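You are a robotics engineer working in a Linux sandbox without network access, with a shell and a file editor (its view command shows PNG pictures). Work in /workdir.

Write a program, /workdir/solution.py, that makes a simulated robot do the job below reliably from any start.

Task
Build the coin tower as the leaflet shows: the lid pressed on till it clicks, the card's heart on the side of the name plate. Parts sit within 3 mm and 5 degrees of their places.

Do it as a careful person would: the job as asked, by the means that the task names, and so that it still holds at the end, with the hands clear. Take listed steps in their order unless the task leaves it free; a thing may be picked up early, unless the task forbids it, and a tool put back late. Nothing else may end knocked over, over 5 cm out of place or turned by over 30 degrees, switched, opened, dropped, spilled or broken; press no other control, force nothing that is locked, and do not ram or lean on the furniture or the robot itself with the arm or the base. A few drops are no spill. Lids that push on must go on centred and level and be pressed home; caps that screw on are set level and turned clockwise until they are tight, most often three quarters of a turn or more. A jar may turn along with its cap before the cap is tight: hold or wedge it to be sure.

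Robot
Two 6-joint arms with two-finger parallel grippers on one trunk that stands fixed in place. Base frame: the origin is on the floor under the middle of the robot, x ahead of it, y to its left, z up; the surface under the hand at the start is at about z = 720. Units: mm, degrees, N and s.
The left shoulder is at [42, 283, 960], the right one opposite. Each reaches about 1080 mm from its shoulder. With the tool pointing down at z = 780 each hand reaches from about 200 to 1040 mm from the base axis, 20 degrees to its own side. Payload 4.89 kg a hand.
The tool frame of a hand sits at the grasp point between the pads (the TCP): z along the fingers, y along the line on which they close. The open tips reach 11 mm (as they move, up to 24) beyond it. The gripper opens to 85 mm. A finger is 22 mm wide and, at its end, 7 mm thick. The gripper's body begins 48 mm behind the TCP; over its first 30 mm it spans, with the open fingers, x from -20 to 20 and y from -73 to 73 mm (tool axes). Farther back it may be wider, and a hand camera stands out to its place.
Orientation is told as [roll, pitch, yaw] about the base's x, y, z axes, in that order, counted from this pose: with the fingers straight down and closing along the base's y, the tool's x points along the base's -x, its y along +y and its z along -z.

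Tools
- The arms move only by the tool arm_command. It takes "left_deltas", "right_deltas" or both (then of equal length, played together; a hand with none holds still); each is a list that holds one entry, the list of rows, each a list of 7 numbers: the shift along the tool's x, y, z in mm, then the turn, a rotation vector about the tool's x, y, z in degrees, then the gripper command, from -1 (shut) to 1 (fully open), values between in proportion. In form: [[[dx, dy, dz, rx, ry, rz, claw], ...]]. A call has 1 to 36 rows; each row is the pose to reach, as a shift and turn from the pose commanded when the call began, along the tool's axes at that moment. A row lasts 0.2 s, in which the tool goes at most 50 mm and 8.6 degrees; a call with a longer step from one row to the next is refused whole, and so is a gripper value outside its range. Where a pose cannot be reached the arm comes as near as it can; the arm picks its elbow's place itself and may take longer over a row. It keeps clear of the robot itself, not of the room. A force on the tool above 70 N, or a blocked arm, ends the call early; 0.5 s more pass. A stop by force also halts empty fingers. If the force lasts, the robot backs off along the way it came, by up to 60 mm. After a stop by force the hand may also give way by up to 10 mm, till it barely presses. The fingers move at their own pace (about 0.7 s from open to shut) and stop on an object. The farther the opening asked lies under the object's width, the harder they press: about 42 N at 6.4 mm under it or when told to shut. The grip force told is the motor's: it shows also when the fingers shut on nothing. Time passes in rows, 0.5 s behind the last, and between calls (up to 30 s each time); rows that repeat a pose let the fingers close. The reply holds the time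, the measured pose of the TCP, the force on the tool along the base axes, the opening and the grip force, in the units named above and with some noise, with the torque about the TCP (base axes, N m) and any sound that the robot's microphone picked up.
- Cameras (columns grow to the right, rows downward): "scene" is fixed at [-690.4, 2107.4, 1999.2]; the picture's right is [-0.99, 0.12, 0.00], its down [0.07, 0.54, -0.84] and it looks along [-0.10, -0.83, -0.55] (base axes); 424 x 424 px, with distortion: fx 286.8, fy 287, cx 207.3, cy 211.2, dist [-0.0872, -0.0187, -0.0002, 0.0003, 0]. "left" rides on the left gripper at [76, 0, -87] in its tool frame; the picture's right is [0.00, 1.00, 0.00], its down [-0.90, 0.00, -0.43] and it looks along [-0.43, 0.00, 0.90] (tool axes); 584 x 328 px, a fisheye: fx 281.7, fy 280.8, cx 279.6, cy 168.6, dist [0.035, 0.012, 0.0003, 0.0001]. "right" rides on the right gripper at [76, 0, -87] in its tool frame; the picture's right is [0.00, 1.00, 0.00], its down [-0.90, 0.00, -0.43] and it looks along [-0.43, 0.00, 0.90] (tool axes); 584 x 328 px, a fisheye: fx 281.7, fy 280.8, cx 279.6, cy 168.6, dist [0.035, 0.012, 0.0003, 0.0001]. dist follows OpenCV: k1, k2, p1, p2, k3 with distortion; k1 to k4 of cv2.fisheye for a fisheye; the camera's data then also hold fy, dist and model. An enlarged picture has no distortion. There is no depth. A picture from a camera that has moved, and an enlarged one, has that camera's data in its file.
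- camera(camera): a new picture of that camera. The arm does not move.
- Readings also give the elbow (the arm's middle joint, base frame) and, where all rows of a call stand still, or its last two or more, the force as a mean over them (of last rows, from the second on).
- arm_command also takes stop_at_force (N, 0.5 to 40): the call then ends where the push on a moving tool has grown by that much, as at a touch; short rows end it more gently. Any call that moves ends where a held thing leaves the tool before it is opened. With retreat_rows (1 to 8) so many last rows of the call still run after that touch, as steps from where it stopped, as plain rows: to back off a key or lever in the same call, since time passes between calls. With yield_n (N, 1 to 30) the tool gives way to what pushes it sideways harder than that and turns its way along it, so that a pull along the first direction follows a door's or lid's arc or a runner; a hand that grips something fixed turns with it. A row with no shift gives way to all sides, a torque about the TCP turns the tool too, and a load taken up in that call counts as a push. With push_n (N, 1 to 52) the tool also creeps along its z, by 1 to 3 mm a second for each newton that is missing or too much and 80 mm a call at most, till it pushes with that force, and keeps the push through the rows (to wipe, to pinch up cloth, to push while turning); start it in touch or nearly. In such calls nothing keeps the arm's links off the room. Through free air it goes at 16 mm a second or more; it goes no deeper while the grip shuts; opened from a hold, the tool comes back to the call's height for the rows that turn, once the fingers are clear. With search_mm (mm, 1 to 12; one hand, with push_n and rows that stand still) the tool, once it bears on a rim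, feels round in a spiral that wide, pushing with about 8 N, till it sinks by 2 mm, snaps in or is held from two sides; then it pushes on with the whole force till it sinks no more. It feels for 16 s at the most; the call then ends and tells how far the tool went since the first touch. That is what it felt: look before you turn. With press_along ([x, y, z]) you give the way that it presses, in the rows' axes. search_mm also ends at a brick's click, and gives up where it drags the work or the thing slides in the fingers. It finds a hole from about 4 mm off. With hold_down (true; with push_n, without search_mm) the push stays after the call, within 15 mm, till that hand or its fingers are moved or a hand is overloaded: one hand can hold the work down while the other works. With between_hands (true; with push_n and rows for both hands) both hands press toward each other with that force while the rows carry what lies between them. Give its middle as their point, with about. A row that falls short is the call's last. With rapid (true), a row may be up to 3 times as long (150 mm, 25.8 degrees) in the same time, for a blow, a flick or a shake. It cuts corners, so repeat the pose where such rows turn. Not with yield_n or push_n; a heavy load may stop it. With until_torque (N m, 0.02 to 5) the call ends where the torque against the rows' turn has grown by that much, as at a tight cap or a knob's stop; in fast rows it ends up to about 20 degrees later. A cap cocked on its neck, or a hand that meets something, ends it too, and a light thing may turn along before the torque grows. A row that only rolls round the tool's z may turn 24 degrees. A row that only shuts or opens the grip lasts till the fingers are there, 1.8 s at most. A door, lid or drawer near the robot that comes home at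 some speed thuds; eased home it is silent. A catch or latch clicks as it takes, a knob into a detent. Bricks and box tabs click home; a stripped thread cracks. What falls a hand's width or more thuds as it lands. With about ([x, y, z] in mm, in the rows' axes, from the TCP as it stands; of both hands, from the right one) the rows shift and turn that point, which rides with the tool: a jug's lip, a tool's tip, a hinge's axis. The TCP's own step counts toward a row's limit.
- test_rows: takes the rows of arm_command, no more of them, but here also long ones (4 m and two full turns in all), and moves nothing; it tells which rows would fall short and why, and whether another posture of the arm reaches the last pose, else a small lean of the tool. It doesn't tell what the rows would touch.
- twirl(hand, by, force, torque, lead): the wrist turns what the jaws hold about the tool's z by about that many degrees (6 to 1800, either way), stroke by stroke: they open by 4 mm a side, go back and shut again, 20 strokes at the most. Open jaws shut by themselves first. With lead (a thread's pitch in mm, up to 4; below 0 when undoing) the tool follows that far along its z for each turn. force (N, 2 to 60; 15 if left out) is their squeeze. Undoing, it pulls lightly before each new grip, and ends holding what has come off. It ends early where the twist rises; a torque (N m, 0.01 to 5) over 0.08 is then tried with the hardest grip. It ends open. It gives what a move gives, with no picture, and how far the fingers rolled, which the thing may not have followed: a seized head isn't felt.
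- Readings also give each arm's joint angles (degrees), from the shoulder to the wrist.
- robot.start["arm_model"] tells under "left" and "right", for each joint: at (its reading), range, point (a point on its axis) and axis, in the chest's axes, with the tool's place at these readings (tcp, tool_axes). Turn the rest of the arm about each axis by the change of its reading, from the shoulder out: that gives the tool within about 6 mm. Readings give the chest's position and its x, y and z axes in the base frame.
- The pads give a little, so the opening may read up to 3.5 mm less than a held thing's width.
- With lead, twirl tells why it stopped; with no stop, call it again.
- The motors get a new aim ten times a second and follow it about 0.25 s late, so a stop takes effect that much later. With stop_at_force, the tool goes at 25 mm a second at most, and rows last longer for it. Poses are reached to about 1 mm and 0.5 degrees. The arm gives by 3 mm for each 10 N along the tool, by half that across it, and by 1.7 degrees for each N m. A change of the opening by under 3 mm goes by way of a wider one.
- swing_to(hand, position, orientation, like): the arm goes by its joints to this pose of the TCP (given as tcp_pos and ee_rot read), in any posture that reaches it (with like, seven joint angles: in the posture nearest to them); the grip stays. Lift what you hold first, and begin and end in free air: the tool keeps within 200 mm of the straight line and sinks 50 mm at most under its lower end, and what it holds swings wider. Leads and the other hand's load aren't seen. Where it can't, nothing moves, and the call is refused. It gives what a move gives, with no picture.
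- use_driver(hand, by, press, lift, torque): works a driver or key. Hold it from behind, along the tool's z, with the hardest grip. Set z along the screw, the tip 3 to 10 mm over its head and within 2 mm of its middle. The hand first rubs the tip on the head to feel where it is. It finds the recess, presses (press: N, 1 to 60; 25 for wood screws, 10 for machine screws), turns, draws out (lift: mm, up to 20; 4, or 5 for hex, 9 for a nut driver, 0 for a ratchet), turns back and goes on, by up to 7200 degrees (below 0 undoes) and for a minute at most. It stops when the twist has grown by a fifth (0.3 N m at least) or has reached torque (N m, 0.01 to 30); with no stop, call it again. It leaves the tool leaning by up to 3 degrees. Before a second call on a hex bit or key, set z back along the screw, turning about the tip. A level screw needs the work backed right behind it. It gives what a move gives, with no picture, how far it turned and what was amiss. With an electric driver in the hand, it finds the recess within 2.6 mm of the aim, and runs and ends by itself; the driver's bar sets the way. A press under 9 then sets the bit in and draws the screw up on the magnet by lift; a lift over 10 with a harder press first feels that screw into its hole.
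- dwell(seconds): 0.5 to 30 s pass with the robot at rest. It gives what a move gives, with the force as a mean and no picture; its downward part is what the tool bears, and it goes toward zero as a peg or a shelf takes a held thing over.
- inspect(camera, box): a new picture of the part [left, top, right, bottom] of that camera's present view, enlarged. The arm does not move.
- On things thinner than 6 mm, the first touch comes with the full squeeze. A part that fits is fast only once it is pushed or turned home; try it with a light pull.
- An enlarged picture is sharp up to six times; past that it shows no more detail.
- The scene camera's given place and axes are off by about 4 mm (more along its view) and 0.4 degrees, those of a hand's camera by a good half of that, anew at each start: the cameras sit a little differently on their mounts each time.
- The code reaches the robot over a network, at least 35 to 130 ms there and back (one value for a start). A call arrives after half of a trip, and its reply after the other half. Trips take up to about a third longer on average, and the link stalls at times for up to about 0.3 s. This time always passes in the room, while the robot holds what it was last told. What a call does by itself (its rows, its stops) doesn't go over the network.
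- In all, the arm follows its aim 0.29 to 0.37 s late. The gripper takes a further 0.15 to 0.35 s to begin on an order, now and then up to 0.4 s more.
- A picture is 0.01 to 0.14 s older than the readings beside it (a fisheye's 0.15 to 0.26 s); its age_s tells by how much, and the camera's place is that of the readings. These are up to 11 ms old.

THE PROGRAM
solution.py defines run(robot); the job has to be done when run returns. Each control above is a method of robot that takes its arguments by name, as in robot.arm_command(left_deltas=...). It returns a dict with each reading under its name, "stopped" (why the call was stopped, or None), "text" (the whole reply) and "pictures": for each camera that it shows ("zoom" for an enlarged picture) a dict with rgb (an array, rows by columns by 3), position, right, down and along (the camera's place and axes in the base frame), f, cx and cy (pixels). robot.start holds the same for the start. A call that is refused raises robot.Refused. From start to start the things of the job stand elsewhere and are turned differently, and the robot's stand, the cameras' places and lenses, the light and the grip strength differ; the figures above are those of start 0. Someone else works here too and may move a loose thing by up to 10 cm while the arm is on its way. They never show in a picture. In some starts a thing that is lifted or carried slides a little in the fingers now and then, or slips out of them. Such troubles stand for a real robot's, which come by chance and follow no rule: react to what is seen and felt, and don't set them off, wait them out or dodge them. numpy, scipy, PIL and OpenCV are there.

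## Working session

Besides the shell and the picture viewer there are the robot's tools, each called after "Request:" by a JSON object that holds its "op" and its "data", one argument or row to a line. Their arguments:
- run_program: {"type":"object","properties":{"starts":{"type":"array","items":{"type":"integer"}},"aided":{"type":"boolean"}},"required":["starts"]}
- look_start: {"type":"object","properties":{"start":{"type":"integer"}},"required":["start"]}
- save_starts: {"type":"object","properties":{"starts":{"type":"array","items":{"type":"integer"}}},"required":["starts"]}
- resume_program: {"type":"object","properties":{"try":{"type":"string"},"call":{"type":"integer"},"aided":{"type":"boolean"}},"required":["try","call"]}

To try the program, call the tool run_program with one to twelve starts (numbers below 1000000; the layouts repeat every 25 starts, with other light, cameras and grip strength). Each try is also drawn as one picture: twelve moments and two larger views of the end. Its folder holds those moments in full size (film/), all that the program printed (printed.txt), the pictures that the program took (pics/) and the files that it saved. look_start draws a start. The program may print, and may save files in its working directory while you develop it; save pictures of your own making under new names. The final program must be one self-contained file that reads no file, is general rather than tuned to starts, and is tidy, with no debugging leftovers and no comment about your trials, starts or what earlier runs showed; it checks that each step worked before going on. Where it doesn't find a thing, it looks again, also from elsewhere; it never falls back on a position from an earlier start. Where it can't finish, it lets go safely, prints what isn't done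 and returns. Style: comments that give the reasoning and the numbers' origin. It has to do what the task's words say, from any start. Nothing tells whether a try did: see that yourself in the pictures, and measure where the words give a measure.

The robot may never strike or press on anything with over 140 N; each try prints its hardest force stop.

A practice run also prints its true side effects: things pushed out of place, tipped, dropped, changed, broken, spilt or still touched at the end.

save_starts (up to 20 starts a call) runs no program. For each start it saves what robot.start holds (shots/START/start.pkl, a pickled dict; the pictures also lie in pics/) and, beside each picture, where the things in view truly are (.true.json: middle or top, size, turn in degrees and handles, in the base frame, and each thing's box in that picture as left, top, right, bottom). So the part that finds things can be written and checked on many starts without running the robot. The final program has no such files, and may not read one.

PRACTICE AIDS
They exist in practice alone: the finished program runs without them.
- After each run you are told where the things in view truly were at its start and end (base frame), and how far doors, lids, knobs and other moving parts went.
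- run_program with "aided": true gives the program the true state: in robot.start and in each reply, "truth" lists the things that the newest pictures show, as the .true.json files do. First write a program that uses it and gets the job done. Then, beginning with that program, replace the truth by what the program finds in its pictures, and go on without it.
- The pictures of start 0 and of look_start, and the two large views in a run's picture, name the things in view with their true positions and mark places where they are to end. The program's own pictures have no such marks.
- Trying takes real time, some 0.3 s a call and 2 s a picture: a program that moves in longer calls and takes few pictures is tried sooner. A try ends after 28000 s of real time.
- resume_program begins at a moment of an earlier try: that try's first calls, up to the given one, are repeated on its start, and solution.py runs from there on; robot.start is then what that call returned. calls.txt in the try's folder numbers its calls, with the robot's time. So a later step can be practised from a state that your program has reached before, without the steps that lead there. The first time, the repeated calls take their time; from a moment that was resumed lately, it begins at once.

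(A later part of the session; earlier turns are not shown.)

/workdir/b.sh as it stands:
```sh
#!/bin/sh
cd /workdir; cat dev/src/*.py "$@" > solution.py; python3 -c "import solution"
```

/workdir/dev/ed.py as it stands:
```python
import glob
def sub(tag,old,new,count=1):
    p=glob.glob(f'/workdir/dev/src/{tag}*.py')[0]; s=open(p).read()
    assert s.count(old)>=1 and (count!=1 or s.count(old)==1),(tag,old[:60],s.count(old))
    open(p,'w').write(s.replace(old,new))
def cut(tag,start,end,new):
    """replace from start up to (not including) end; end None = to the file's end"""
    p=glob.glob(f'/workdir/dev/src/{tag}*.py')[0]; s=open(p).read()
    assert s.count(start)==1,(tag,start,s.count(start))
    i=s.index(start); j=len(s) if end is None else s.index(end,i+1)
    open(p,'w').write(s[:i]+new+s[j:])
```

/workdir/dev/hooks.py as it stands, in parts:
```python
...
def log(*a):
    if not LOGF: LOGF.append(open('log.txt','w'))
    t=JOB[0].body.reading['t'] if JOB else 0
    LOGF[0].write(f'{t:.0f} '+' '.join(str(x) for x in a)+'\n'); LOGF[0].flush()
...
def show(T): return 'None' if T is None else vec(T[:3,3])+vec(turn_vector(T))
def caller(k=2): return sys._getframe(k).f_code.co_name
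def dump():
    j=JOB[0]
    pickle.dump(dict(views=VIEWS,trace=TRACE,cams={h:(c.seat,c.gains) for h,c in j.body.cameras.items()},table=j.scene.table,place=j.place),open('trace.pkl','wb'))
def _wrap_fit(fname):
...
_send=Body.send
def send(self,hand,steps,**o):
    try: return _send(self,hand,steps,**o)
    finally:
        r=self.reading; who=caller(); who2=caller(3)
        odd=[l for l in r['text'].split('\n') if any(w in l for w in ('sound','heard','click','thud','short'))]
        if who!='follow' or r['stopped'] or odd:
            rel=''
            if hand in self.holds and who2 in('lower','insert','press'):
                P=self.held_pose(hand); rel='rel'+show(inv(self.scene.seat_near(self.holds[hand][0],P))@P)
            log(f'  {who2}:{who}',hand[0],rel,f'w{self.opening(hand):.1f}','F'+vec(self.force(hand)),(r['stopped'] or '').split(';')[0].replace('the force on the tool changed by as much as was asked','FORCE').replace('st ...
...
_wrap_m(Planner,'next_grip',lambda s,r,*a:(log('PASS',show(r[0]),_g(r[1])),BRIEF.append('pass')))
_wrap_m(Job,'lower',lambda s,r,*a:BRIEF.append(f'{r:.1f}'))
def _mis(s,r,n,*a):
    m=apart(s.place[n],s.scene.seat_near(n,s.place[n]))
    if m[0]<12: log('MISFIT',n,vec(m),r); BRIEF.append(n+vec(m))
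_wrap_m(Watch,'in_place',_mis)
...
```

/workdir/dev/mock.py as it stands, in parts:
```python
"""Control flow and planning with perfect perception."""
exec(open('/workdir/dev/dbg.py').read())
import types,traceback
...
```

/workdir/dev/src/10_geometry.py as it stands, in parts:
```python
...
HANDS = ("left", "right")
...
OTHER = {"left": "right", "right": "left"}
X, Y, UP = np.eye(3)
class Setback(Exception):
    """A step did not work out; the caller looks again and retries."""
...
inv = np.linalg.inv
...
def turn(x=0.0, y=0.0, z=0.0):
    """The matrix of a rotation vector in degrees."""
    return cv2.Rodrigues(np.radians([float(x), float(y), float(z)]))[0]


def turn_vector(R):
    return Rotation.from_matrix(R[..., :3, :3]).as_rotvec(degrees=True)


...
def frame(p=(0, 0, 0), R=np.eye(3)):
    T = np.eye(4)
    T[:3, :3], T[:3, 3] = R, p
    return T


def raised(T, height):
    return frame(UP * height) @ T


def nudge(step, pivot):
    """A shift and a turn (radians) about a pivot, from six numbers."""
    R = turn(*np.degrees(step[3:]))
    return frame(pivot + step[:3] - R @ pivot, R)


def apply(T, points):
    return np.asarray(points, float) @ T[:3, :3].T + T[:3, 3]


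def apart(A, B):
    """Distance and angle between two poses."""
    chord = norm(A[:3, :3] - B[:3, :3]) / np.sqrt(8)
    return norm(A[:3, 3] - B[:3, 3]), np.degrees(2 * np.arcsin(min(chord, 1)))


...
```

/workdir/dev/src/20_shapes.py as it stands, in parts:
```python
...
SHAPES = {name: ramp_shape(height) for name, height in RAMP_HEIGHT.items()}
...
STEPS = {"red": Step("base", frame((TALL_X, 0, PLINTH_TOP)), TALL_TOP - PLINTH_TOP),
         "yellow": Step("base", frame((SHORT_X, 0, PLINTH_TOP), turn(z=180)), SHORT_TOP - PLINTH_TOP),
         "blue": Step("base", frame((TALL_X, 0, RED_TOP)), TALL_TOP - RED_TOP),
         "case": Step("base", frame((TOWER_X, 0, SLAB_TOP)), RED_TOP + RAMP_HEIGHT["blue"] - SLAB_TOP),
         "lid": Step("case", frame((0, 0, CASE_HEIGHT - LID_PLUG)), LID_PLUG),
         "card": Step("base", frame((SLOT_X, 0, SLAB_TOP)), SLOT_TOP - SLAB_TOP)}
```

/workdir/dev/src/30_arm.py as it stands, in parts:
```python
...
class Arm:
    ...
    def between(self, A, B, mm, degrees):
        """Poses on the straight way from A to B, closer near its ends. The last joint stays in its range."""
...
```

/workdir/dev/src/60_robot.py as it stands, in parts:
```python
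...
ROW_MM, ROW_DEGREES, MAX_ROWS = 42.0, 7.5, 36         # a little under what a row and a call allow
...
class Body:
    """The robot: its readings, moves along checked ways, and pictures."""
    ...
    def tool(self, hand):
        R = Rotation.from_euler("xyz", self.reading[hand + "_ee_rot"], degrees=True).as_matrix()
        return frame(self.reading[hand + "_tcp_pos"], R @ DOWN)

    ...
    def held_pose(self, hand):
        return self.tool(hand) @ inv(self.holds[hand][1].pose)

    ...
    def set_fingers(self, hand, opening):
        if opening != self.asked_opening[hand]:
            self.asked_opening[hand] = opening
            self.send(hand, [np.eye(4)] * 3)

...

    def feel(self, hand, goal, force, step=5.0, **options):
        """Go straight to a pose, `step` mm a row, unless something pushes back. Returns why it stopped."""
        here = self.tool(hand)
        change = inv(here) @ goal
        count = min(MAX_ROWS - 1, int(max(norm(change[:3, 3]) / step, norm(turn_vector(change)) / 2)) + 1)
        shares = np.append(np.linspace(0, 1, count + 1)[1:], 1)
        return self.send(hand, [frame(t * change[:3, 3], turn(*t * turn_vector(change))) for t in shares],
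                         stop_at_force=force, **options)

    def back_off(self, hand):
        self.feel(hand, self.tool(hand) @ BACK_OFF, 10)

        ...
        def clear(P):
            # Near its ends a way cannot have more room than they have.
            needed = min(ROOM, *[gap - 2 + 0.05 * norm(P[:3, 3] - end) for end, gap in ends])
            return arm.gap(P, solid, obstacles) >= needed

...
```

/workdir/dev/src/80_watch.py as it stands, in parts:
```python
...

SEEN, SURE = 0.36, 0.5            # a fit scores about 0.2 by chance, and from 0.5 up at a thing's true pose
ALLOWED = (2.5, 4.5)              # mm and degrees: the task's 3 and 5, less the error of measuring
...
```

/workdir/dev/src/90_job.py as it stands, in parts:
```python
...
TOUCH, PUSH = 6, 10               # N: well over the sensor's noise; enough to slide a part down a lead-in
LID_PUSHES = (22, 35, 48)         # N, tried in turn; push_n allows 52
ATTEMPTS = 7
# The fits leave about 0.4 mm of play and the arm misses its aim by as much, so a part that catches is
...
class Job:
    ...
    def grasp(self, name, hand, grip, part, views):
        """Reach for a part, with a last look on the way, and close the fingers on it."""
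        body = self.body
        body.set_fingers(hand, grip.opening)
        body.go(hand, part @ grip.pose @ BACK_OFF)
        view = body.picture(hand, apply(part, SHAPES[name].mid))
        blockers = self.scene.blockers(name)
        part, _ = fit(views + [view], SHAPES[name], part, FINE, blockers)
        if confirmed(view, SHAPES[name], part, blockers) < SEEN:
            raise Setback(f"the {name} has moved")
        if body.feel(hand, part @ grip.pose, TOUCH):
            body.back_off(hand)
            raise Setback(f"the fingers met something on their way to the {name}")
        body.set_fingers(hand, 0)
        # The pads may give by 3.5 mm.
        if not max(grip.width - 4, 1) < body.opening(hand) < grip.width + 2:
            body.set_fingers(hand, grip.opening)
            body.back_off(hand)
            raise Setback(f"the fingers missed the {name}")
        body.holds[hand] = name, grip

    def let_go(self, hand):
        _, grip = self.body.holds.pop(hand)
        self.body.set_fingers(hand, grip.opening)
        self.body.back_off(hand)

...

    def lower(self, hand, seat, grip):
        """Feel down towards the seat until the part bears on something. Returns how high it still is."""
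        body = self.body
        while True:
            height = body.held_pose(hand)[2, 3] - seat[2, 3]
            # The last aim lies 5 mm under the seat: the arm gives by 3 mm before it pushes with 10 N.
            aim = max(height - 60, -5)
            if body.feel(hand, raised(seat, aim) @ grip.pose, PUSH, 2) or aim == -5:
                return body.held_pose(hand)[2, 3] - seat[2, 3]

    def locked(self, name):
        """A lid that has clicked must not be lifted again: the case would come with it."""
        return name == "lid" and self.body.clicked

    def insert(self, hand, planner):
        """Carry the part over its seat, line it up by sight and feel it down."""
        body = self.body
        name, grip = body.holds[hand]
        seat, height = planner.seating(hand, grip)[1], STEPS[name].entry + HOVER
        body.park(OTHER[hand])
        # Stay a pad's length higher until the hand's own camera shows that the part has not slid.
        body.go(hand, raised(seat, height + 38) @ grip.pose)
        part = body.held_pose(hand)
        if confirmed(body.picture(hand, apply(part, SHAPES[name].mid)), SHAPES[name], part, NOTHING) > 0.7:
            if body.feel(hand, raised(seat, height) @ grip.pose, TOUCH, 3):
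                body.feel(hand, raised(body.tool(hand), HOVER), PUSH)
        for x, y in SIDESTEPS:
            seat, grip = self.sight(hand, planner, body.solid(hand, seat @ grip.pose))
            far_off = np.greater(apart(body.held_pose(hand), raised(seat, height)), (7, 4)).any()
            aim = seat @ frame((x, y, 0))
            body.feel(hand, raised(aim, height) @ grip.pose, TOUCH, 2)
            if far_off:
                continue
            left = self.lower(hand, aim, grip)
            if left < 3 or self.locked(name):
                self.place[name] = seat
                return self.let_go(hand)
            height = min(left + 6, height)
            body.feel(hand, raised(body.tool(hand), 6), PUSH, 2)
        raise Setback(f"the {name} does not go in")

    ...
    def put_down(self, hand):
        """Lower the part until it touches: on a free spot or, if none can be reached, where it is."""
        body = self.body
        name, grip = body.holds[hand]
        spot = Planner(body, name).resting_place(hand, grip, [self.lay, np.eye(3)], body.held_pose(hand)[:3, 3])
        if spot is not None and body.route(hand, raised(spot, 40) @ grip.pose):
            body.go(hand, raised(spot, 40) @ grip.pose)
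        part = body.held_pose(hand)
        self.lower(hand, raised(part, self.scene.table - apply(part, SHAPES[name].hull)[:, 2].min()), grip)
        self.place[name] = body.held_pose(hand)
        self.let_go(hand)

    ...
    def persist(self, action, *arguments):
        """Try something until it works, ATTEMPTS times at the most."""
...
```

Request:
{"op": "run_program", "data": {
  "starts": [0,7,9,18,16,23]
}}

```text
start 0: the program ran to its end; ended at 1054 s after 370 calls; force stops 0; side effects: none; picture: runs/015_start0/film.png
truly, at the start (base frame, mm): red coin ramp middle [427.0, 30.0, 732.0], turned -168.0 degrees; yellow coin ramp middle [567.0, -296.0, 769.0], turned -13.0 degrees; blue coin ramp middle [669.0, 261.0, 732.0], turned 90.0 degrees; clear case middle [503.0, 166.0, 799.0], turned 88.0 degrees; heart card middle [650.0, -345.0, 782.0], turned -84.0 degrees; slotted lid middle [617.0, -438.0, 735.0], turned 178.0 degrees; coin tower base middle [555.0, -110.0, 798.0], turned -90.0 degrees; grey job board middle [620.0, -110.0, 736.0], turned -90.0 degrees; coin tower leaflet middle [896.0, -178.0, 853.0], turned -94.0 degrees
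truly, at the end (base frame, mm): red coin ramp middle [555.0, -38.0, 784.0], turned -90.0 degrees; yellow coin ramp middle [555.0, -82.0, 799.0], turned 90.0 degrees; blue coin ramp middle [555.0, -38.0, 837.0], turned -90.0 degrees; clear case middle [555.0, -60.0, 821.0], turned -90.0 degrees; heart card middle [555.0, -176.0, 804.0], turned -90.0 degrees; slotted lid middle [555.0, -60.0, 892.0], turned -90.0 degrees
truly, parts that move: brown mailer left outer wall turns from 90 (shut) to 0 (open) degrees: -0 at the start, -0 to -0 on the way, -0 at the end; brown mailer left inner wall turns from 90 (shut) to 0 (open) degrees: 0 at the start, 0 to 0 on the way, 0 at the end
Setback: the red slipped out of the fingers.
Setback: the lid slipped out of the fingers.
Setback: the lid slipped out of the fingers.
The coin tower is built.
100.6 0.4 red[0.7 0.3] 69.9 0.4 yellow[0.5 0.2] 0.8 blue[0.4 0.3] 0.8 case[0.6 0.4] 1.7 lid[0.4 0.2] 0.3 card[0.8 0.3] cpu 104

start 7: the program ran to its end; ended at 998 s after 350 calls; force stops 0; side effects: none; picture: runs/015_start7/film.png
truly, at the start (base frame, mm): red coin ramp middle [630.0, 352.0, 732.0], turned 99.0 degrees; yellow coin ramp middle [644.0, -295.0, 769.0], turned -58.0 degrees; blue coin ramp middle [696.0, 356.0, 732.0], turned 118.0 degrees; clear case middle [783.0, 77.0, 799.0], turned -37.0 degrees; heart card middle [750.0, -245.0, 782.0], turned -84.0 degrees; slotted lid middle [776.0, -17.0, 741.0], turned -5.0 degrees; coin tower base middle [655.0, -10.0, 798.0], turned -90.0 degrees; grey job board middle [720.0, -10.0, 736.0], turned -90.0 degrees
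truly, at the end (base frame, mm): red coin ramp middle [655.0, 62.0, 784.0], turned -90.0 degrees; yellow coin ramp middle [655.0, 18.0, 799.0], turned 90.0 degrees; blue coin ramp middle [655.0, 62.0, 837.0], turned -90.0 degrees; clear case middle [655.0, 40.0, 821.0], turned -90.0 degrees; heart card middle [654.0, -76.0, 804.0], turned -90.0 degrees; slotted lid middle [655.0, 40.0, 893.0], turned 90.0 degrees
truly, parts that move: brown mailer left outer wall turns from 90 (shut) to 0 (open) degrees: -0 at the start, -0 to -0 on the way, -0 at the end; brown mailer left inner wall turns from 90 (shut) to 0 (open) degrees: 0 at the start, 0 to 0 on the way, 0 at the end
Setback: the red slipped out of the fingers.
Setback: the fingers missed the lid.
The coin tower is built.
0.9 red[1.0 0.3] 1.3 yellow[1.5 0.2] 55.2 1.2 blue[1.2 0.3] 1.4 case[1.4 0.1] 1.2 lid[1.4 0.3] 1.5 card[1.2 1.4] cpu 107

start 9: the program ran to its end; ended at 1007 s after 325 calls; force stops 0; side effects: none; picture: runs/015_start9/film.png
truly, at the start (base frame, mm): red coin ramp middle [501.0, 17.0, 742.0], turned -65.0 degrees; yellow coin ramp middle [497.0, -329.0, 735.0], turned -62.0 degrees; blue coin ramp middle [722.0, 130.0, 762.0], turned -55.0 degrees; clear case middle [535.0, 337.0, 742.0], turned -169.0 degrees; heart card middle [700.0, -295.0, 782.0], turned -84.0 degrees; slotted lid middle [732.0, -54.0, 741.0], turned 143.0 degrees; coin tower base middle [605.0, -60.0, 798.0], turned -90.0 degrees; grey job board middle [670.0, -60.0, 736.0], turned -90.0 degrees
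truly, at the end (base frame, mm): red coin ramp middle [605.0, 12.0, 784.0], turned -89.0 degrees; yellow coin ramp middle [605.0, -32.0, 799.0], turned 90.0 degrees; blue coin ramp middle [605.0, 12.0, 837.0], turned -90.0 degrees; clear case middle [605.0, -10.0, 821.0], turned 90.0 degrees; heart card middle [606.0, -126.0, 804.0], turned -90.0 degrees; slotted lid middle [605.0, -10.0, 893.0], turned -90.0 degrees
truly, parts that move: brown mailer left inner wall turns from 90 (shut) to 0 (open) degrees: 0 at the start, 0 to 0 on the way, 0 at the end
Setback: the red has moved.
The coin tower is built.
0.6 red[0.6 0.7] pass pass 0.3 yellow[0.7 0.3] 0.6 blue[0.9 0.8] pass 1.0 case[0.7 0.1] 1.2 lid[1.0 0.2] 0.0 card[0.8 1.2] cpu 97

start 18: the program ran to its end; ended at 1134 s after 382 calls; force stops 0; side effects: none; picture: runs/015_start18/film.png
truly, at the start (base frame, mm): red coin ramp middle [486.0, 364.0, 735.0], turned 93.0 degrees; yellow coin ramp middle [600.0, -114.0, 769.0], turned -68.0 degrees; blue coin ramp middle [716.0, 289.0, 762.0], turned 122.0 degrees; clear case middle [414.0, 125.0, 742.0], turned -113.0 degrees; heart card middle [700.0, -145.0, 782.0], turned -84.0 degrees; slotted lid middle [738.0, 99.0, 741.0], turned 103.0 degrees; coin tower base middle [605.0, 90.0, 798.0], turned -90.0 degrees; grey job board middle [670.0, 90.0, 736.0], turned -90.0 degrees
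truly, at the end (base frame, mm): red coin ramp middle [605.0, 161.0, 784.0], turned -90.0 degrees; yellow coin ramp middle [605.0, 117.0, 799.0], turned 89.0 degrees; blue coin ramp middle [605.0, 161.0, 837.0], turned -90.0 degrees; clear case middle [605.0, 140.0, 821.0], turned 90.0 degrees; heart card middle [605.0, 24.0, 804.0], turned -90.0 degrees; slotted lid middle [605.0, 140.0, 893.0], turned 90.0 degrees
truly, parts that move: brown mailer left back ear turns from 90 (shut) to 0 (open) degrees: 0 at the start, 0 to 0 on the way, 0 at the end; brown mailer left outer wall turns from 90 (shut) to 0 (open) degrees: -0 at the start, -0 to -0 on the way, -0 at the end; brown mailer left lid wing turns from 90 (shut) to 0 (open) degrees: 0 at the start, 0 to 0 on the way, 0 at the end
Setback: the lid slipped out of the fingers.
Setback: the lid slipped out of the fingers.
Setback: the card slipped out of the fingers.
The coin tower is built.
pass 0.2 red[0.3 0.6] 0.1 yellow[0.2 0.7] -0.1 blue[0.3 0.1] pass 0.4 case[0.7 0.2] 0.9 lid[1.4 0.3] 0.5 card[0.5 0.1] cpu 108

start 16: the program ran to its end; ended at 922 s after 315 calls; force stops 0; side effects: none; picture: runs/015_start16/film.png
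truly, at the start (base frame, mm): red coin ramp middle [537.0, 33.0, 735.0], turned 78.0 degrees; yellow coin ramp middle [701.0, -295.0, 769.0], turned -107.0 degrees; blue coin ramp middle [572.0, 294.0, 762.0], turned 144.0 degrees; clear case middle [676.0, 270.0, 799.0], turned -56.0 degrees; heart card middle [750.0, -245.0, 782.0], turned -84.0 degrees; slotted lid middle [535.0, -170.0, 732.0], turned 63.0 degrees; coin tower base middle [655.0, -10.0, 798.0], turned -90.0 degrees
truly, at the end (base frame, mm): red coin ramp middle [655.0, 62.0, 784.0], turned -90.0 degrees; yellow coin ramp middle [655.0, 18.0, 799.0], turned 90.0 degrees; blue coin ramp middle [655.0, 62.0, 837.0], turned -90.0 degrees; clear case middle [656.0, 40.0, 821.0], turned 90.0 degrees; heart card middle [655.0, -76.0, 804.0], turned -90.0 degrees; slotted lid middle [656.0, 40.0, 893.0], turned 90.0 degrees
truly, parts that move: brown mailer front wall turns from 90 (shut) to 0 (open) degrees: 0 at the start, 0 to 0 on the way, 0 at the end; brown mailer left lid wing turns from 90 (shut) to 0 (open) degrees: 0 at the start, 0 to 0 on the way, 0 at the end; brown mailer left outer wall turns from 90 (shut) to 0 (open) degrees: -0 at the start, -0 to -0 on the way, -0 at the end; brown mailer left inner wall turns from 90 (shut) to 0 (open) degrees: 0 at the start, 0 to 0 on the way, 0 at the end
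The coin tower is built.
pass 0.4 red[0.5 0.3] 0.4 yellow[0.7 0.3] 0.8 blue[0.7 0.4] 0.9 case[1.2 0.3] 1.1 lid[2.1 0.7] 12.5 13.1 15.4 12.8 0.9 card[0.6 0.2] cpu 94

start 23: the program ran to its end; ended at 923 s after 303 calls; force stops 0; side effects: none; picture: runs/015_start23/film.png
truly, at the start (base frame, mm): red coin ramp middle [877.0, 241.0, 754.0], turned 95.0 degrees; yellow coin ramp middle [564.0, -162.0, 757.0], turned 161.0 degrees; blue coin ramp middle [589.0, 23.0, 750.0], turned -95.0 degrees; clear case middle [820.0, 111.0, 799.0], turned -170.0 degrees; heart card middle [800.0, -295.0, 782.0], turned -84.0 degrees; slotted lid middle [841.0, -126.0, 741.0], turned 39.0 degrees; coin tower base middle [705.0, -60.0, 798.0], turned -90.0 degrees
truly, at the end (base frame, mm): red coin ramp middle [705.0, 12.0, 784.0], turned -90.0 degrees; yellow coin ramp middle [705.0, -32.0, 799.0], turned 90.0 degrees; blue coin ramp middle [705.0, 12.0, 837.0], turned -90.0 degrees; clear case middle [705.0, -10.0, 821.0], turned -90.0 degrees; heart card middle [705.0, -126.0, 804.0], turned -90.0 degrees; slotted lid middle [706.0, -11.0, 893.0], turned 90.0 degrees
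truly, parts that move: brown mailer left lid wing turns from 90 (shut) to 0 (open) degrees: 0 at the start, 0 to 0 on the way, 0 at the end; brown mailer left back ear turns from 90 (shut) to 0 (open) degrees: 0 at the start, 0 to 0 on the way, 0 at the end
Setback: the case is not where it was seen.
The coin tower is built.
0.6 red[0.5 0.4] 0.9 yellow[0.7 0.4] 0.5 blue[0.6 0.3] 0.6 case[0.6 0.1] 1.3 lid[1.4 0.1] 0.2 card[0.7 0.2] cpu 101
```

```bash
cut -c1-250 /tmp/m1.txt | head -20
```

```text
14 card 44 t779 pics 125 cpu 19 dropped [ 833.2 -110.   734.5] [-90.    0.   97.4] Setback: the left hand has no clear way. The coin tower is built.
3 yellow 51 t274 pics 60 cpu 9 dropped [627.9  -6.9 746.7] [-90.   0. 158.] Setback: no grip suits the yellow where it lies. Not done: yellow, blue, case, lid, card not fitted.
58 of 60
```

```bash
cd /workdir && n=$(ls runs/015_start18/pics/*zoom.png | wc -l); python3 dev/rp.py 015_start18 v$((n-3)),$((n-1)) 500; f(){ grep -B$3 -A$4 -m1 "$2" runs/015_start$1/log.txt | grep -v collar | cut -c1-150; echo; }; f 7 "missed the lid" 9 7; f 23 "not where" 3 7; sed -n '/PLAN card/,$p' runs/015_start16/log.txt | cut -c1-140 | tail -n +7; f 9 "PASS" 0 4; grep -h -E "press_lid" runs/015_start{0,16}/log.txt; grep -h "best_fit lid" runs/015_start16/log.txt | tail -1;  grep -h -i -E "heard|short" runs/015_*/log.txt | grep -v snap | cut -c1-200
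```

```text
763 #85 locate:find lid v108-109 0.84 [776.0 -17.6 732.2][0.1 1.0 175.2] d [0.4 -0.4 0.9][0.3 -0.0 0.1] 1s
763 PLAN lid right w48 [0.0 0.0 25.3][0.0 180.0 0.0] P
766   grasp:set_fingers r  w68.4 F[0.1 0.1 -0.1] 
770 #86 grasp:fit lid v108-110 0.85  d [-0.0 -0.1 -0.0][-0.0 0.1 0.0] 0s
770 #87 confirmed lid [110] 0.96
774   grasp:feel r  w68.4 F[0.0 -0.9 -0.2] 
776   grasp:set_fingers r  w0.0 F[0.1 0.2 0.0] 
779   grasp:set_fingers r  w68.7 F[0.0 -0.2 0.1] 
782   back_off:feel r  w68.7 F[-0.6 0.3 0.0] 
782 SETBACK the fingers missed the lid grasp < pick < install
789   park:set_fingers r  w85.2 F[-0.0 -0.2 0.0] 
789 #88 take_stock:fit base v111-112 0.56  d [-0.2 0.8 -0.6][0.7 -0.2 0.3] 0s
789 #89 take_stock:fit lid v111-112 0.07  d [0.3 5.0 3.3][8.6 1.7 -3.1] 0s
789 #90 take_stock:fit card v111-112 0.57  d [1.5 -3.9 9.0][-1.6 4.2 -1.8] 0s
803 #91 search:find lid v113-116 0.73 [778.5 -116.3 731.4][0.4 0.6 179.3] d [-10.7 98.1 -1.8][-0.2 -0.2 4.1] 2s
815 #92 locate:find lid v117-118 0.75 [778.3 -115.7 732.3][0.1 0.2 -0.9] d [0.2 -0.6 0.8][0.1 0.7 179.8] 1s
815 PLAN lid right w48 [0.0 0.0 25.3][0.0 180.0 0.0] P

484 #53 take_stock:fit card v61-62 0.59  d [-0.1 0.3 -5.8][0.9 1.3 -0.4] 0s
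493 #54 locate:find case v63-64 0.49 [820.1 109.1 730.5][0.0 -1.3 -170.0] d [0.8 1.9 -1.5][0.9 0.1 1.8] 3s
493 SETBACK the case is not where it was seen locate < install
500 #55 take_stock:fit base v65-66 0.64  d [-0.5 0.7 0.6][0.4 -0.3 -0.2] 0s
500 #56 take_stock:fit lid v65-66 0.53  d [1.5 0.7 0.1][0.9 -0.5 -0.2] 0s
500 #57 take_stock:fit card v65-66 0.60  d [-0.1 0.5 -5.3][1.1 1.2 -0.4] 0s
514 #58 search:find case v67-70 0.46 [820.3 110.9 731.3][0.0 -0.5 -170.9] d [-120.1 115.8 -22.1][0.3 -0.3 -81.0] 12s
534 #59 locate:find case v71-72 0.56 [820.6 111.8 732.1][0.1 -0.2 9.7] d [-0.4 -0.8 0.7][-0.4 -0.7 -179.4] 3s

787   lift_clear:feel r  w4.0 F[-0.2 -0.4 -0.2] 
791 #81 confirmed card [96] 0.96
795   insert:feel r rel[-1.0 1.2 24.3][0.4 0.2 -0.1] w4.0 F[0.0 -0.6 -0.6] 
805   face:follow l  w85.4 F[-0.7 0.0 -0.4]  left hand out of reach, approached as far as the arm can: row 16 (row 16: the arm would meet th
805 #82 measure_held:best_fit card v97-101 0.80  d [-0.8 -0.2 1.4][-0.1 0.1 -0.3] 2s
805 #83 measure_tower:best_fit base v97-101 0.61  d [-0.1 0.6 0.2][-0.0 0.0 0.3] 1s
810   insert:feel r rel[0.0 -0.2 23.6][-0.2 -0.0 0.3] w4.0 F[0.3 0.2 -0.4] 
812   lower:feel r rel[-0.2 -0.2 12.5][-0.3 -0.1 0.2] w4.0 F[0.5 -0.4 -0.6] row 10 (right hand): FORCE
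814   insert:feel r rel[-0.2 -0.2 18.3][0.2 -0.1 0.2] w4.0 F[-1.2 -0.1 -0.4] 
825   face:follow l  w85.4 F[0.3 -0.1 0.2]  left hand out of reach, approached as far as the arm can: row 31 (row 31: the arm would meet the
826   face:follow l  w85.4 F[-0.2 -0.2 -0.8]  left hand out of reach, approached as far as the arm can: row 1 (row 1: the arm would meet the
826 #84 measure_held:best_fit card v102-106 0.77  d [0.1 0.0 0.1][-0.0 -0.1 0.0] 2s
826 #85 measure_tower:best_fit base v102-106 0.68  d [0.3 0.4 -0.0][0.0 0.0 -0.0] 0s
830   insert:feel r rel[-0.3 0.1 18.6][-0.1 -0.2 -0.1] w4.0 F[-0.1 0.7 -0.7] 
832   lower:feel r rel[0.7 0.2 13.1][-0.2 -0.2 -0.2] w4.0 F[-0.8 0.5 1.5] row 7 (right hand): FORCE
834   insert:feel r rel[1.0 0.6 18.6][-0.1 -0.2 -0.1] w4.0 F[0.3 -0.1 0.2] 
836   face:follow l  w85.4 F[-0.3 -0.3 0.3]  left hand out of reach, approached as far as the arm can: row 3 (row 3: the arm would meet the 
843 #86 measure_held:best_fit card v107-111 0.92  d [0.8 -0.5 0.6][-0.2 0.2 0.3] 2s
843 #87 measure_tower:best_fit base v107-111 0.65  d [0.8 -0.2 -0.2][-0.0 0.0 -0.0] 0s
847   insert:feel r rel[2.0 2.0 19.1][0.2 0.0 0.3] w4.0 F[-0.4 -0.6 0.0] 
849   lower:feel r rel[0.9 1.4 15.4][0.2 0.0 0.3] w4.0 F[0.9 0.9 -0.1] row 7 (right hand): FORCE
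850   insert:feel r rel[1.0 1.3 21.6][0.2 0.0 0.3] w4.0 F[0.2 0.2 0.7] 
865 #88 measure_held:best_fit card v112-116 0.77  d [-0.6 1.0 -1.1][0.6 -0.1 -0.1] 2s
865 #89 measure_tower:best_fit base v112-116 0.64  d [-1.0 0.3 -0.1][0.0 -0.0 -0.0] 0s
869   insert:feel r rel[-2.4 -1.7 18.7][-0.0 0.4 -0.2] w4.0 F[0.6 -0.3 -0.1] 
871   lower:feel r rel[-0.8 -0.6 12.8][0.1 0.3 -0.1] w4.0 F[0.4 -0.8 0.6] row 7 (right hand): FORCE
872   insert:feel r rel[-0.8 -0.7 18.5][-0.0 0.3 -0.1] w4.0 F[0.4 0.4 -0.9] 
886   face:follow l  w85.4 F[-0.9 0.3 -0.1]  left hand out of reach, approached as far as the arm can: row 15 (row 15: the arm would meet th
886 #90 measure_held:best_fit card v117-121 0.75  d [0.0 -0.6 0.6][-0.5 -0.1 -0.2] 2s
886 #91 measure_tower:best_fit base v117-121 0.69  d [-0.0 -0.5 0.3][0.0 0.0 0.1] 0s
889   insert:feel r rel[1.3 -0.6 18.9][-0.1 -0.4 -0.0] w4.0 F[-0.2 0.0 -0.5] 
893   lower:feel r rel[0.2 -0.7 0.9][0.1 -0.1 -0.1] w4.0 F[0.5 0.1 0.9] row 13 (right hand): FORCE
894   let_go:set_fingers r  w24.2 F[0.2 -0.3 0.1] 
898   back_off:feel r  w24.2 F[-0.3 0.1 0.4] 
905   park:set_fingers r  w85.1 F[0.2 0.0 -0.1] 
916 #92 measure_tower:best_fit base v122-125 0.69  d [-0.1 0.5 -0.2][0.0 -0.0 -0.1] 0s
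916 #93 in_place:best_fit card v122-125 0.87  d [0.2 0.3 0.5][-0.0 -0.1 0.1] 0s
916 MISFIT card [0.6 0.2] True
916 DONE card
301 PASS [522.6 -230.7 848.1][0.0 83.1 159.7] w30 [0.0 0.0 65.7][0.0 180.0 0.0] P
327 #43 measure_held:best_fit yellow v41-43 0.75  d [-0.8 -0.4 1.8][23.2 0.2 -0.2] 2s
327 PASS [522.6 -234.4 854.8][-0.0 98.8 150.4] w30 [0.0 0.0 65.7][0.0 180.0 0.0] P
352 #44 measure_held:best_fit yellow v44-46 0.80  d [0.5 0.4 -0.3][0.1 -0.1 0.3] 2s
356   grasp:set_fingers l  w50.0 F[-0.0 -0.0 0.2] 

919   press_lid:set_fingers r  w0.0 F[-0.2 -0.2 0.0] 
924   press_lid:feel r  w0.0 F[-0.5 0.4 2.0] row 13 (right hand): FORCE
927   install:press_lid r  w0.0 F[-3.1 -2.1 19.3]  heard: snap
756 #75 in_place:best_fit lid v87-90 0.72  d [-0.1 -0.4 2.1][-0.6 0.2 0.4] 0s
807   park:set_fingers r  w85.1 F[0.1 0.1 -0.0]  heard: thud
805   face:follow l  w85.4 F[-0.7 0.0 -0.4]  left hand out of reach, approached as far as the arm can: row 16 (row 16: the arm would meet the robot's body; short by 8.0 mm and 5.0 degrees)
825   face:follow l  w85.4 F[0.3 -0.1 0.2]  left hand out of reach, approached as far as the arm can: row 31 (row 31: the arm would meet the robot's body; short by 10.0 mm and 3.0 degrees)
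826   face:follow l  w85.4 F[-0.2 -0.2 -0.8]  left hand out of reach, approached as far as the arm can: row 1 (row 1: the arm would meet the robot's body; short by 12.0 mm and 4.0 degrees)
836   face:follow l  w85.4 F[-0.3 -0.3 0.3]  left hand out of reach, approached as far as the arm can: row 3 (row 3: the arm would meet the robot's body; short by 2.0 mm and 4.0 degrees)
886   face:follow l  w85.4 F[-0.9 0.3 -0.1]  left hand out of reach, approached as far as the arm can: row 15 (row 15: the arm would meet the robot's body; short by 4.0 mm and 2.0 degrees)
766   go:follow l  w0.3 F[0.5 0.0 -0.2] row 14 (left hand): the held thing left the tool heard: thud
1092   face:follow l  w84.9 F[-0.3 0.0 -0.7]  left hand out of reach, approached as far as the arm can: row 22 (row 22: the arm would meet the robot's body; short by 4.0 mm and 3.0 degrees)
958   face:follow l  w85.0 F[-0.1 0.2 -0.2]  left hand out of reach, approached as far as the arm can: row 11 (row 11: the arm would meet the robot's body; short by 7.0 mm and 4.0 degrees)
```

View /tmp/o.png

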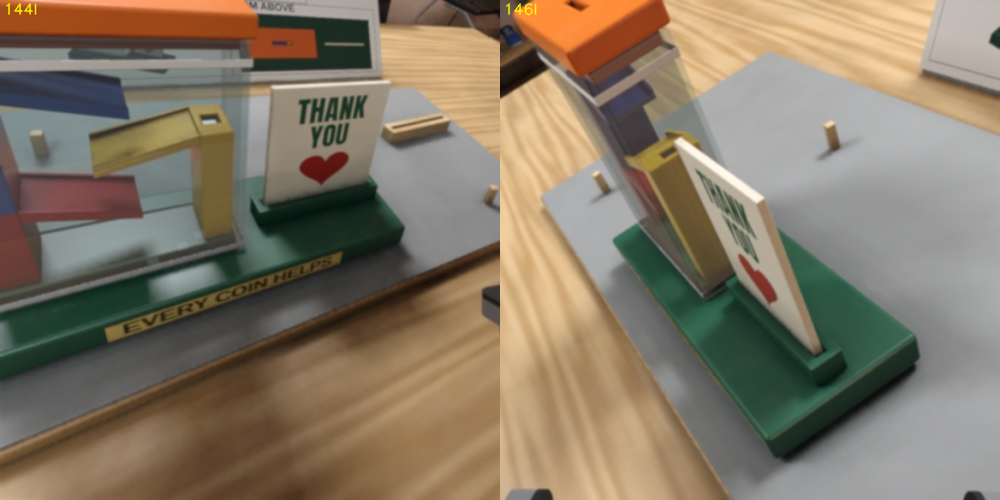

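```bash
cd /workdir && grep -h -v collar runs/015_*/log.txt | grep -B1 "in_place:best_fit" | grep -v '^--' | sed -E 's/.*best_fit ([a-z]+) .* d \[[^ ]+ [^ ]+ ([^]]+)\].*/\1 \2/' | paste - - | awk '{printf "%s %s/%s; ",$3,$4,$2}'; python3 - <<'E'
import sys; sys.path.insert(0,'/workdir/dev')
from ed import *
cut('60','    def feel(self','    def back_off','''    def feel(self, hand, goal, force, step=5.0, by=None):
        """Go straight to a pose, or `by` another, `step` mm a row. Returns why it stopped, if something pushed back."""
        here = self.tool(hand)
        changes = [inv(here) @ T for T in (here, by, goal) if T is not None]
        ends = [np.append(T[:3, 3], np.radians(turn_vector(T))) for T in changes]
        counts = [max(np.divide(apart(A, B), (step, 2))) for A, B in zip(changes, changes[1:])]
        counts = np.multiply(counts, min(1, (MAX_ROWS - 3) / (sum(counts) + 1e-9))).astype(int) + 1
        rows = [row for a, b, count in zip(ends, ends[1:], counts) for row in np.linspace(a, b, count + 1)[1:]]
        return self.send(hand, [nudge(row, np.zeros(3)) for row in rows + rows[-1:]], stop_at_force=force)

    def circle(self, hand, radius, depth):
        """Rub twice round a level circle, aiming `depth` mm under where the hand is, and end in its middle."""
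        here = self.tool(hand)
        shifts = [radius * min(1, a / 270) * turn(z=a)[:, 0] for a in range(0, 900, 45)] + [np.zeros(3)] * 2
        self.send(hand, [inv(here) @ frame(shift - depth * UP) @ here for shift in shifts])

''')
cut('90','    def lower(self','    def locked','''    def lower(self, hand, seat, grip, height):
        """Line the part up at a height over the seat and feel down until it bears. Returns how high it still is."""
        body = self.body
        while True:
            # The last aim lies 5 mm under the seat: the arm gives by 3 mm before it pushes with 10 N.
            aim = max(height - 50, -5)
            stopped = body.feel(hand, raised(seat, aim) @ grip.pose, PUSH, 2, by=raised(seat, height) @ grip.pose)
            if stopped or aim == -5:
                return body.held_pose(hand)[2, 3] - seat[2, 3]
            height = aim - 2

''')
sub('90','''            far_off = np.greater(apart(body.held_pose(hand), raised(seat, height)), (7, 4)).any()
            aim = seat @ frame((x, y, 0))
            body.feel(hand, raised(aim, height) @ grip.pose, TOUCH, 2)
            if far_off:
                continue
            left = self.lower(hand, aim, grip)
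            if left < 3 or self.locked(name):
                self.place[name] = seat
                return self.let_go(hand)
            height = min(left + 6, height)
            body.feel(hand, raised(body.tool(hand), 6), PUSH, 2)
''','''            if np.greater(apart(body.held_pose(hand), raised(seat, height)), (7, 4)).any():
                body.feel(hand, raised(seat, height) @ grip.pose, TOUCH, 2, by=raised(seat, height + 3) @ grip.pose)
                continue
            aim = seat @ frame((x, y, 0))
            left = self.lower(hand, aim, grip, height - 3)
            if left > 3:
                body.circle(hand, 1.3, 2)             # friction holds it on the lead-in; 2 mm make about 7 N
                left = self.lower(hand, aim, grip, left - 1)
            if left < 3 or self.locked(name):
                self.place[name] = seat
                return self.let_go(hand)
            # The arm's joints have play: it holds its line only if it last moved the same way, downwards.
            height = min(left + 7, height)
            body.feel(hand, raised(body.tool(hand), 7), PUSH, 2, by=raised(body.tool(hand), 10))
''')
sub('90','''.min()), grip)
''','''.min()), grip)
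''')
sub('90','''        self.lower(hand, raised(part, self.scene.table - apply(part, SHAPES[name].hull)[:, 2].min()), grip)
''','''        height = apply(part, SHAPES[name].hull)[:, 2].min() - self.scene.table
        self.lower(hand, raised(part, -height), grip, height)
''')
sub('90','''        if body.feel(hand, part @ grip.pose, TOUCH):''','''        if body.feel(hand, part @ grip.pose, TOUCH) or apart(body.tool(hand), part @ grip.pose)[0] > 4:''')
sub('80','0.36, 0.5 ','0.36, 0.42')
sub('90','ATTEMPTS = 7','ATTEMPTS = 10')
p='dev/hooks.py'; s=open(p).read()
s=s.replace("""def send(self,hand,steps,**o):
""","""SHORT=[]
def send(self,hand,steps,**o):
    T0=self.tool(hand)
""").replace("""        if who!='follow' or""","""        if 'out of reach' in r['text']: SHORT.append((hand,[T0@s for s in steps],self.tool(OTHER[hand]),r['text']))
        if who!='follow' or""").replace("table=j.scene.table,","table=j.scene.table,short=SHORT,").replace("('lower','insert','press')","('lower','insert')")
open(p,'w').write(s)
E
cat > dev/drops.py <<'E'
DROPS=dict(red=1,yellow=1,blue=1,case=2,lid=2,card=2); RNG=[]
_follow=Body.follow
def follow(self,hand,goals,pace=1.0):
    if not RNG: RNG.append(np.random.default_rng(int(self.robot.start['pictures']['left']['rgb'].sum())))
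    if hand in self.holds and DROPS[self.holds[hand][0]]>0 and caller(3)=='insert':
        name=self.holds[hand][0]; DROPS[name]-=1; here=self.tool(hand)
        poses=[P for A,B in zip([here]+goals,goals) for P in self.arms[hand].between(A,B,pace*ROW_MM,pace*ROW_DEGREES)]
        k=int(RNG[0].uniform(.25,1)*len(poses))+1
        for i in range(0,k,30): b=poses[i:min(k,i+30)]; self.send(hand,[inv(here)@P for P in b]); here=b[-1]
        log('DROP',name,show(self.held_pose(hand))); self.holds.clear(); self.set_fingers(hand,85); self.set_fingers(hand,0)
        raise Setback('drop')
    _follow(self,hand,goals,pace)
Body.follow=follow
def build(self):
    if self.persist(self.watch.set_up):
        for name in STEPS:
            self.body.clicked=False
            if STEPS[name].onto in self.scene.tower and (name!='blue' or 'red' in self.scene.tower) and self.persist(self.install,name): self.scene.tower.append(name)
    self.persist(self.body.park,*HANDS)
    return [n for n in STEPS if n not in self.scene.tower]
Job.build=build
ATTEMPTS=7
E
cat >> dev/hooks.py <<'E'
_print=print; SAID=collections.Counter()
def print(*a):
    if a[0].startswith('Setback'): SAID[a[0][9:70]]+=1
    else: _print(*[f'{n}x {s}' for s,n in SAID.items()],*a); SAID.clear()
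E
sed -i "s/BRIEF.append(n+vec(m))/BRIEF.append(n[:3]+(vec(m) if m[0]>1.5 or m[1]>1.5 else ''))/; s/lambda s,r,\*a:BRIEF.append(f'{r:.1f}')/lambda s,r,*a:r>2 and BRIEF.append(f'{r:.1f}')/" dev/hooks.py
python3 dev/mock.py 3 case 1; ./b.sh dev/hooks.py dev/drops.py
```

```text
red 0.6/0.1; yellow 0.5/-0.0; blue 0.2/0.0; case 0.3/0.4; lid 0.3/-0.1; card 0.7/0.1; red 0.3/-0.1; yellow 0.5/-0.1; blue 0.5/-0.1; case 0.5/-0.1; lid 2.1/0.7; card 0.5/-0.2; red -0.2/-0.2; yellow -0.0/-0.5; blue 0.2/-0.2; case 0.2/-0.4; lid 1.3/0.1; card 0.5/-0.2; red 0.2/-0.3; yellow 0.6/0.2; blue 0.6/0.3; case 0.6/0.2; lid 1.3/-0.1; card 0.4/-0.1; red 0.9/0.5; yellow 1.5/1.0; blue 1.2/0.4; case 1.3/0.8; lid 1.3/-0.0; card 1.2/0.5; red 0.4/0.1; yellow 0.1/-0.2; blue 0.6/-0.0; case 0.7/-0.0; lid 1.0/-0.3; card 0.4/-0.1; 
```

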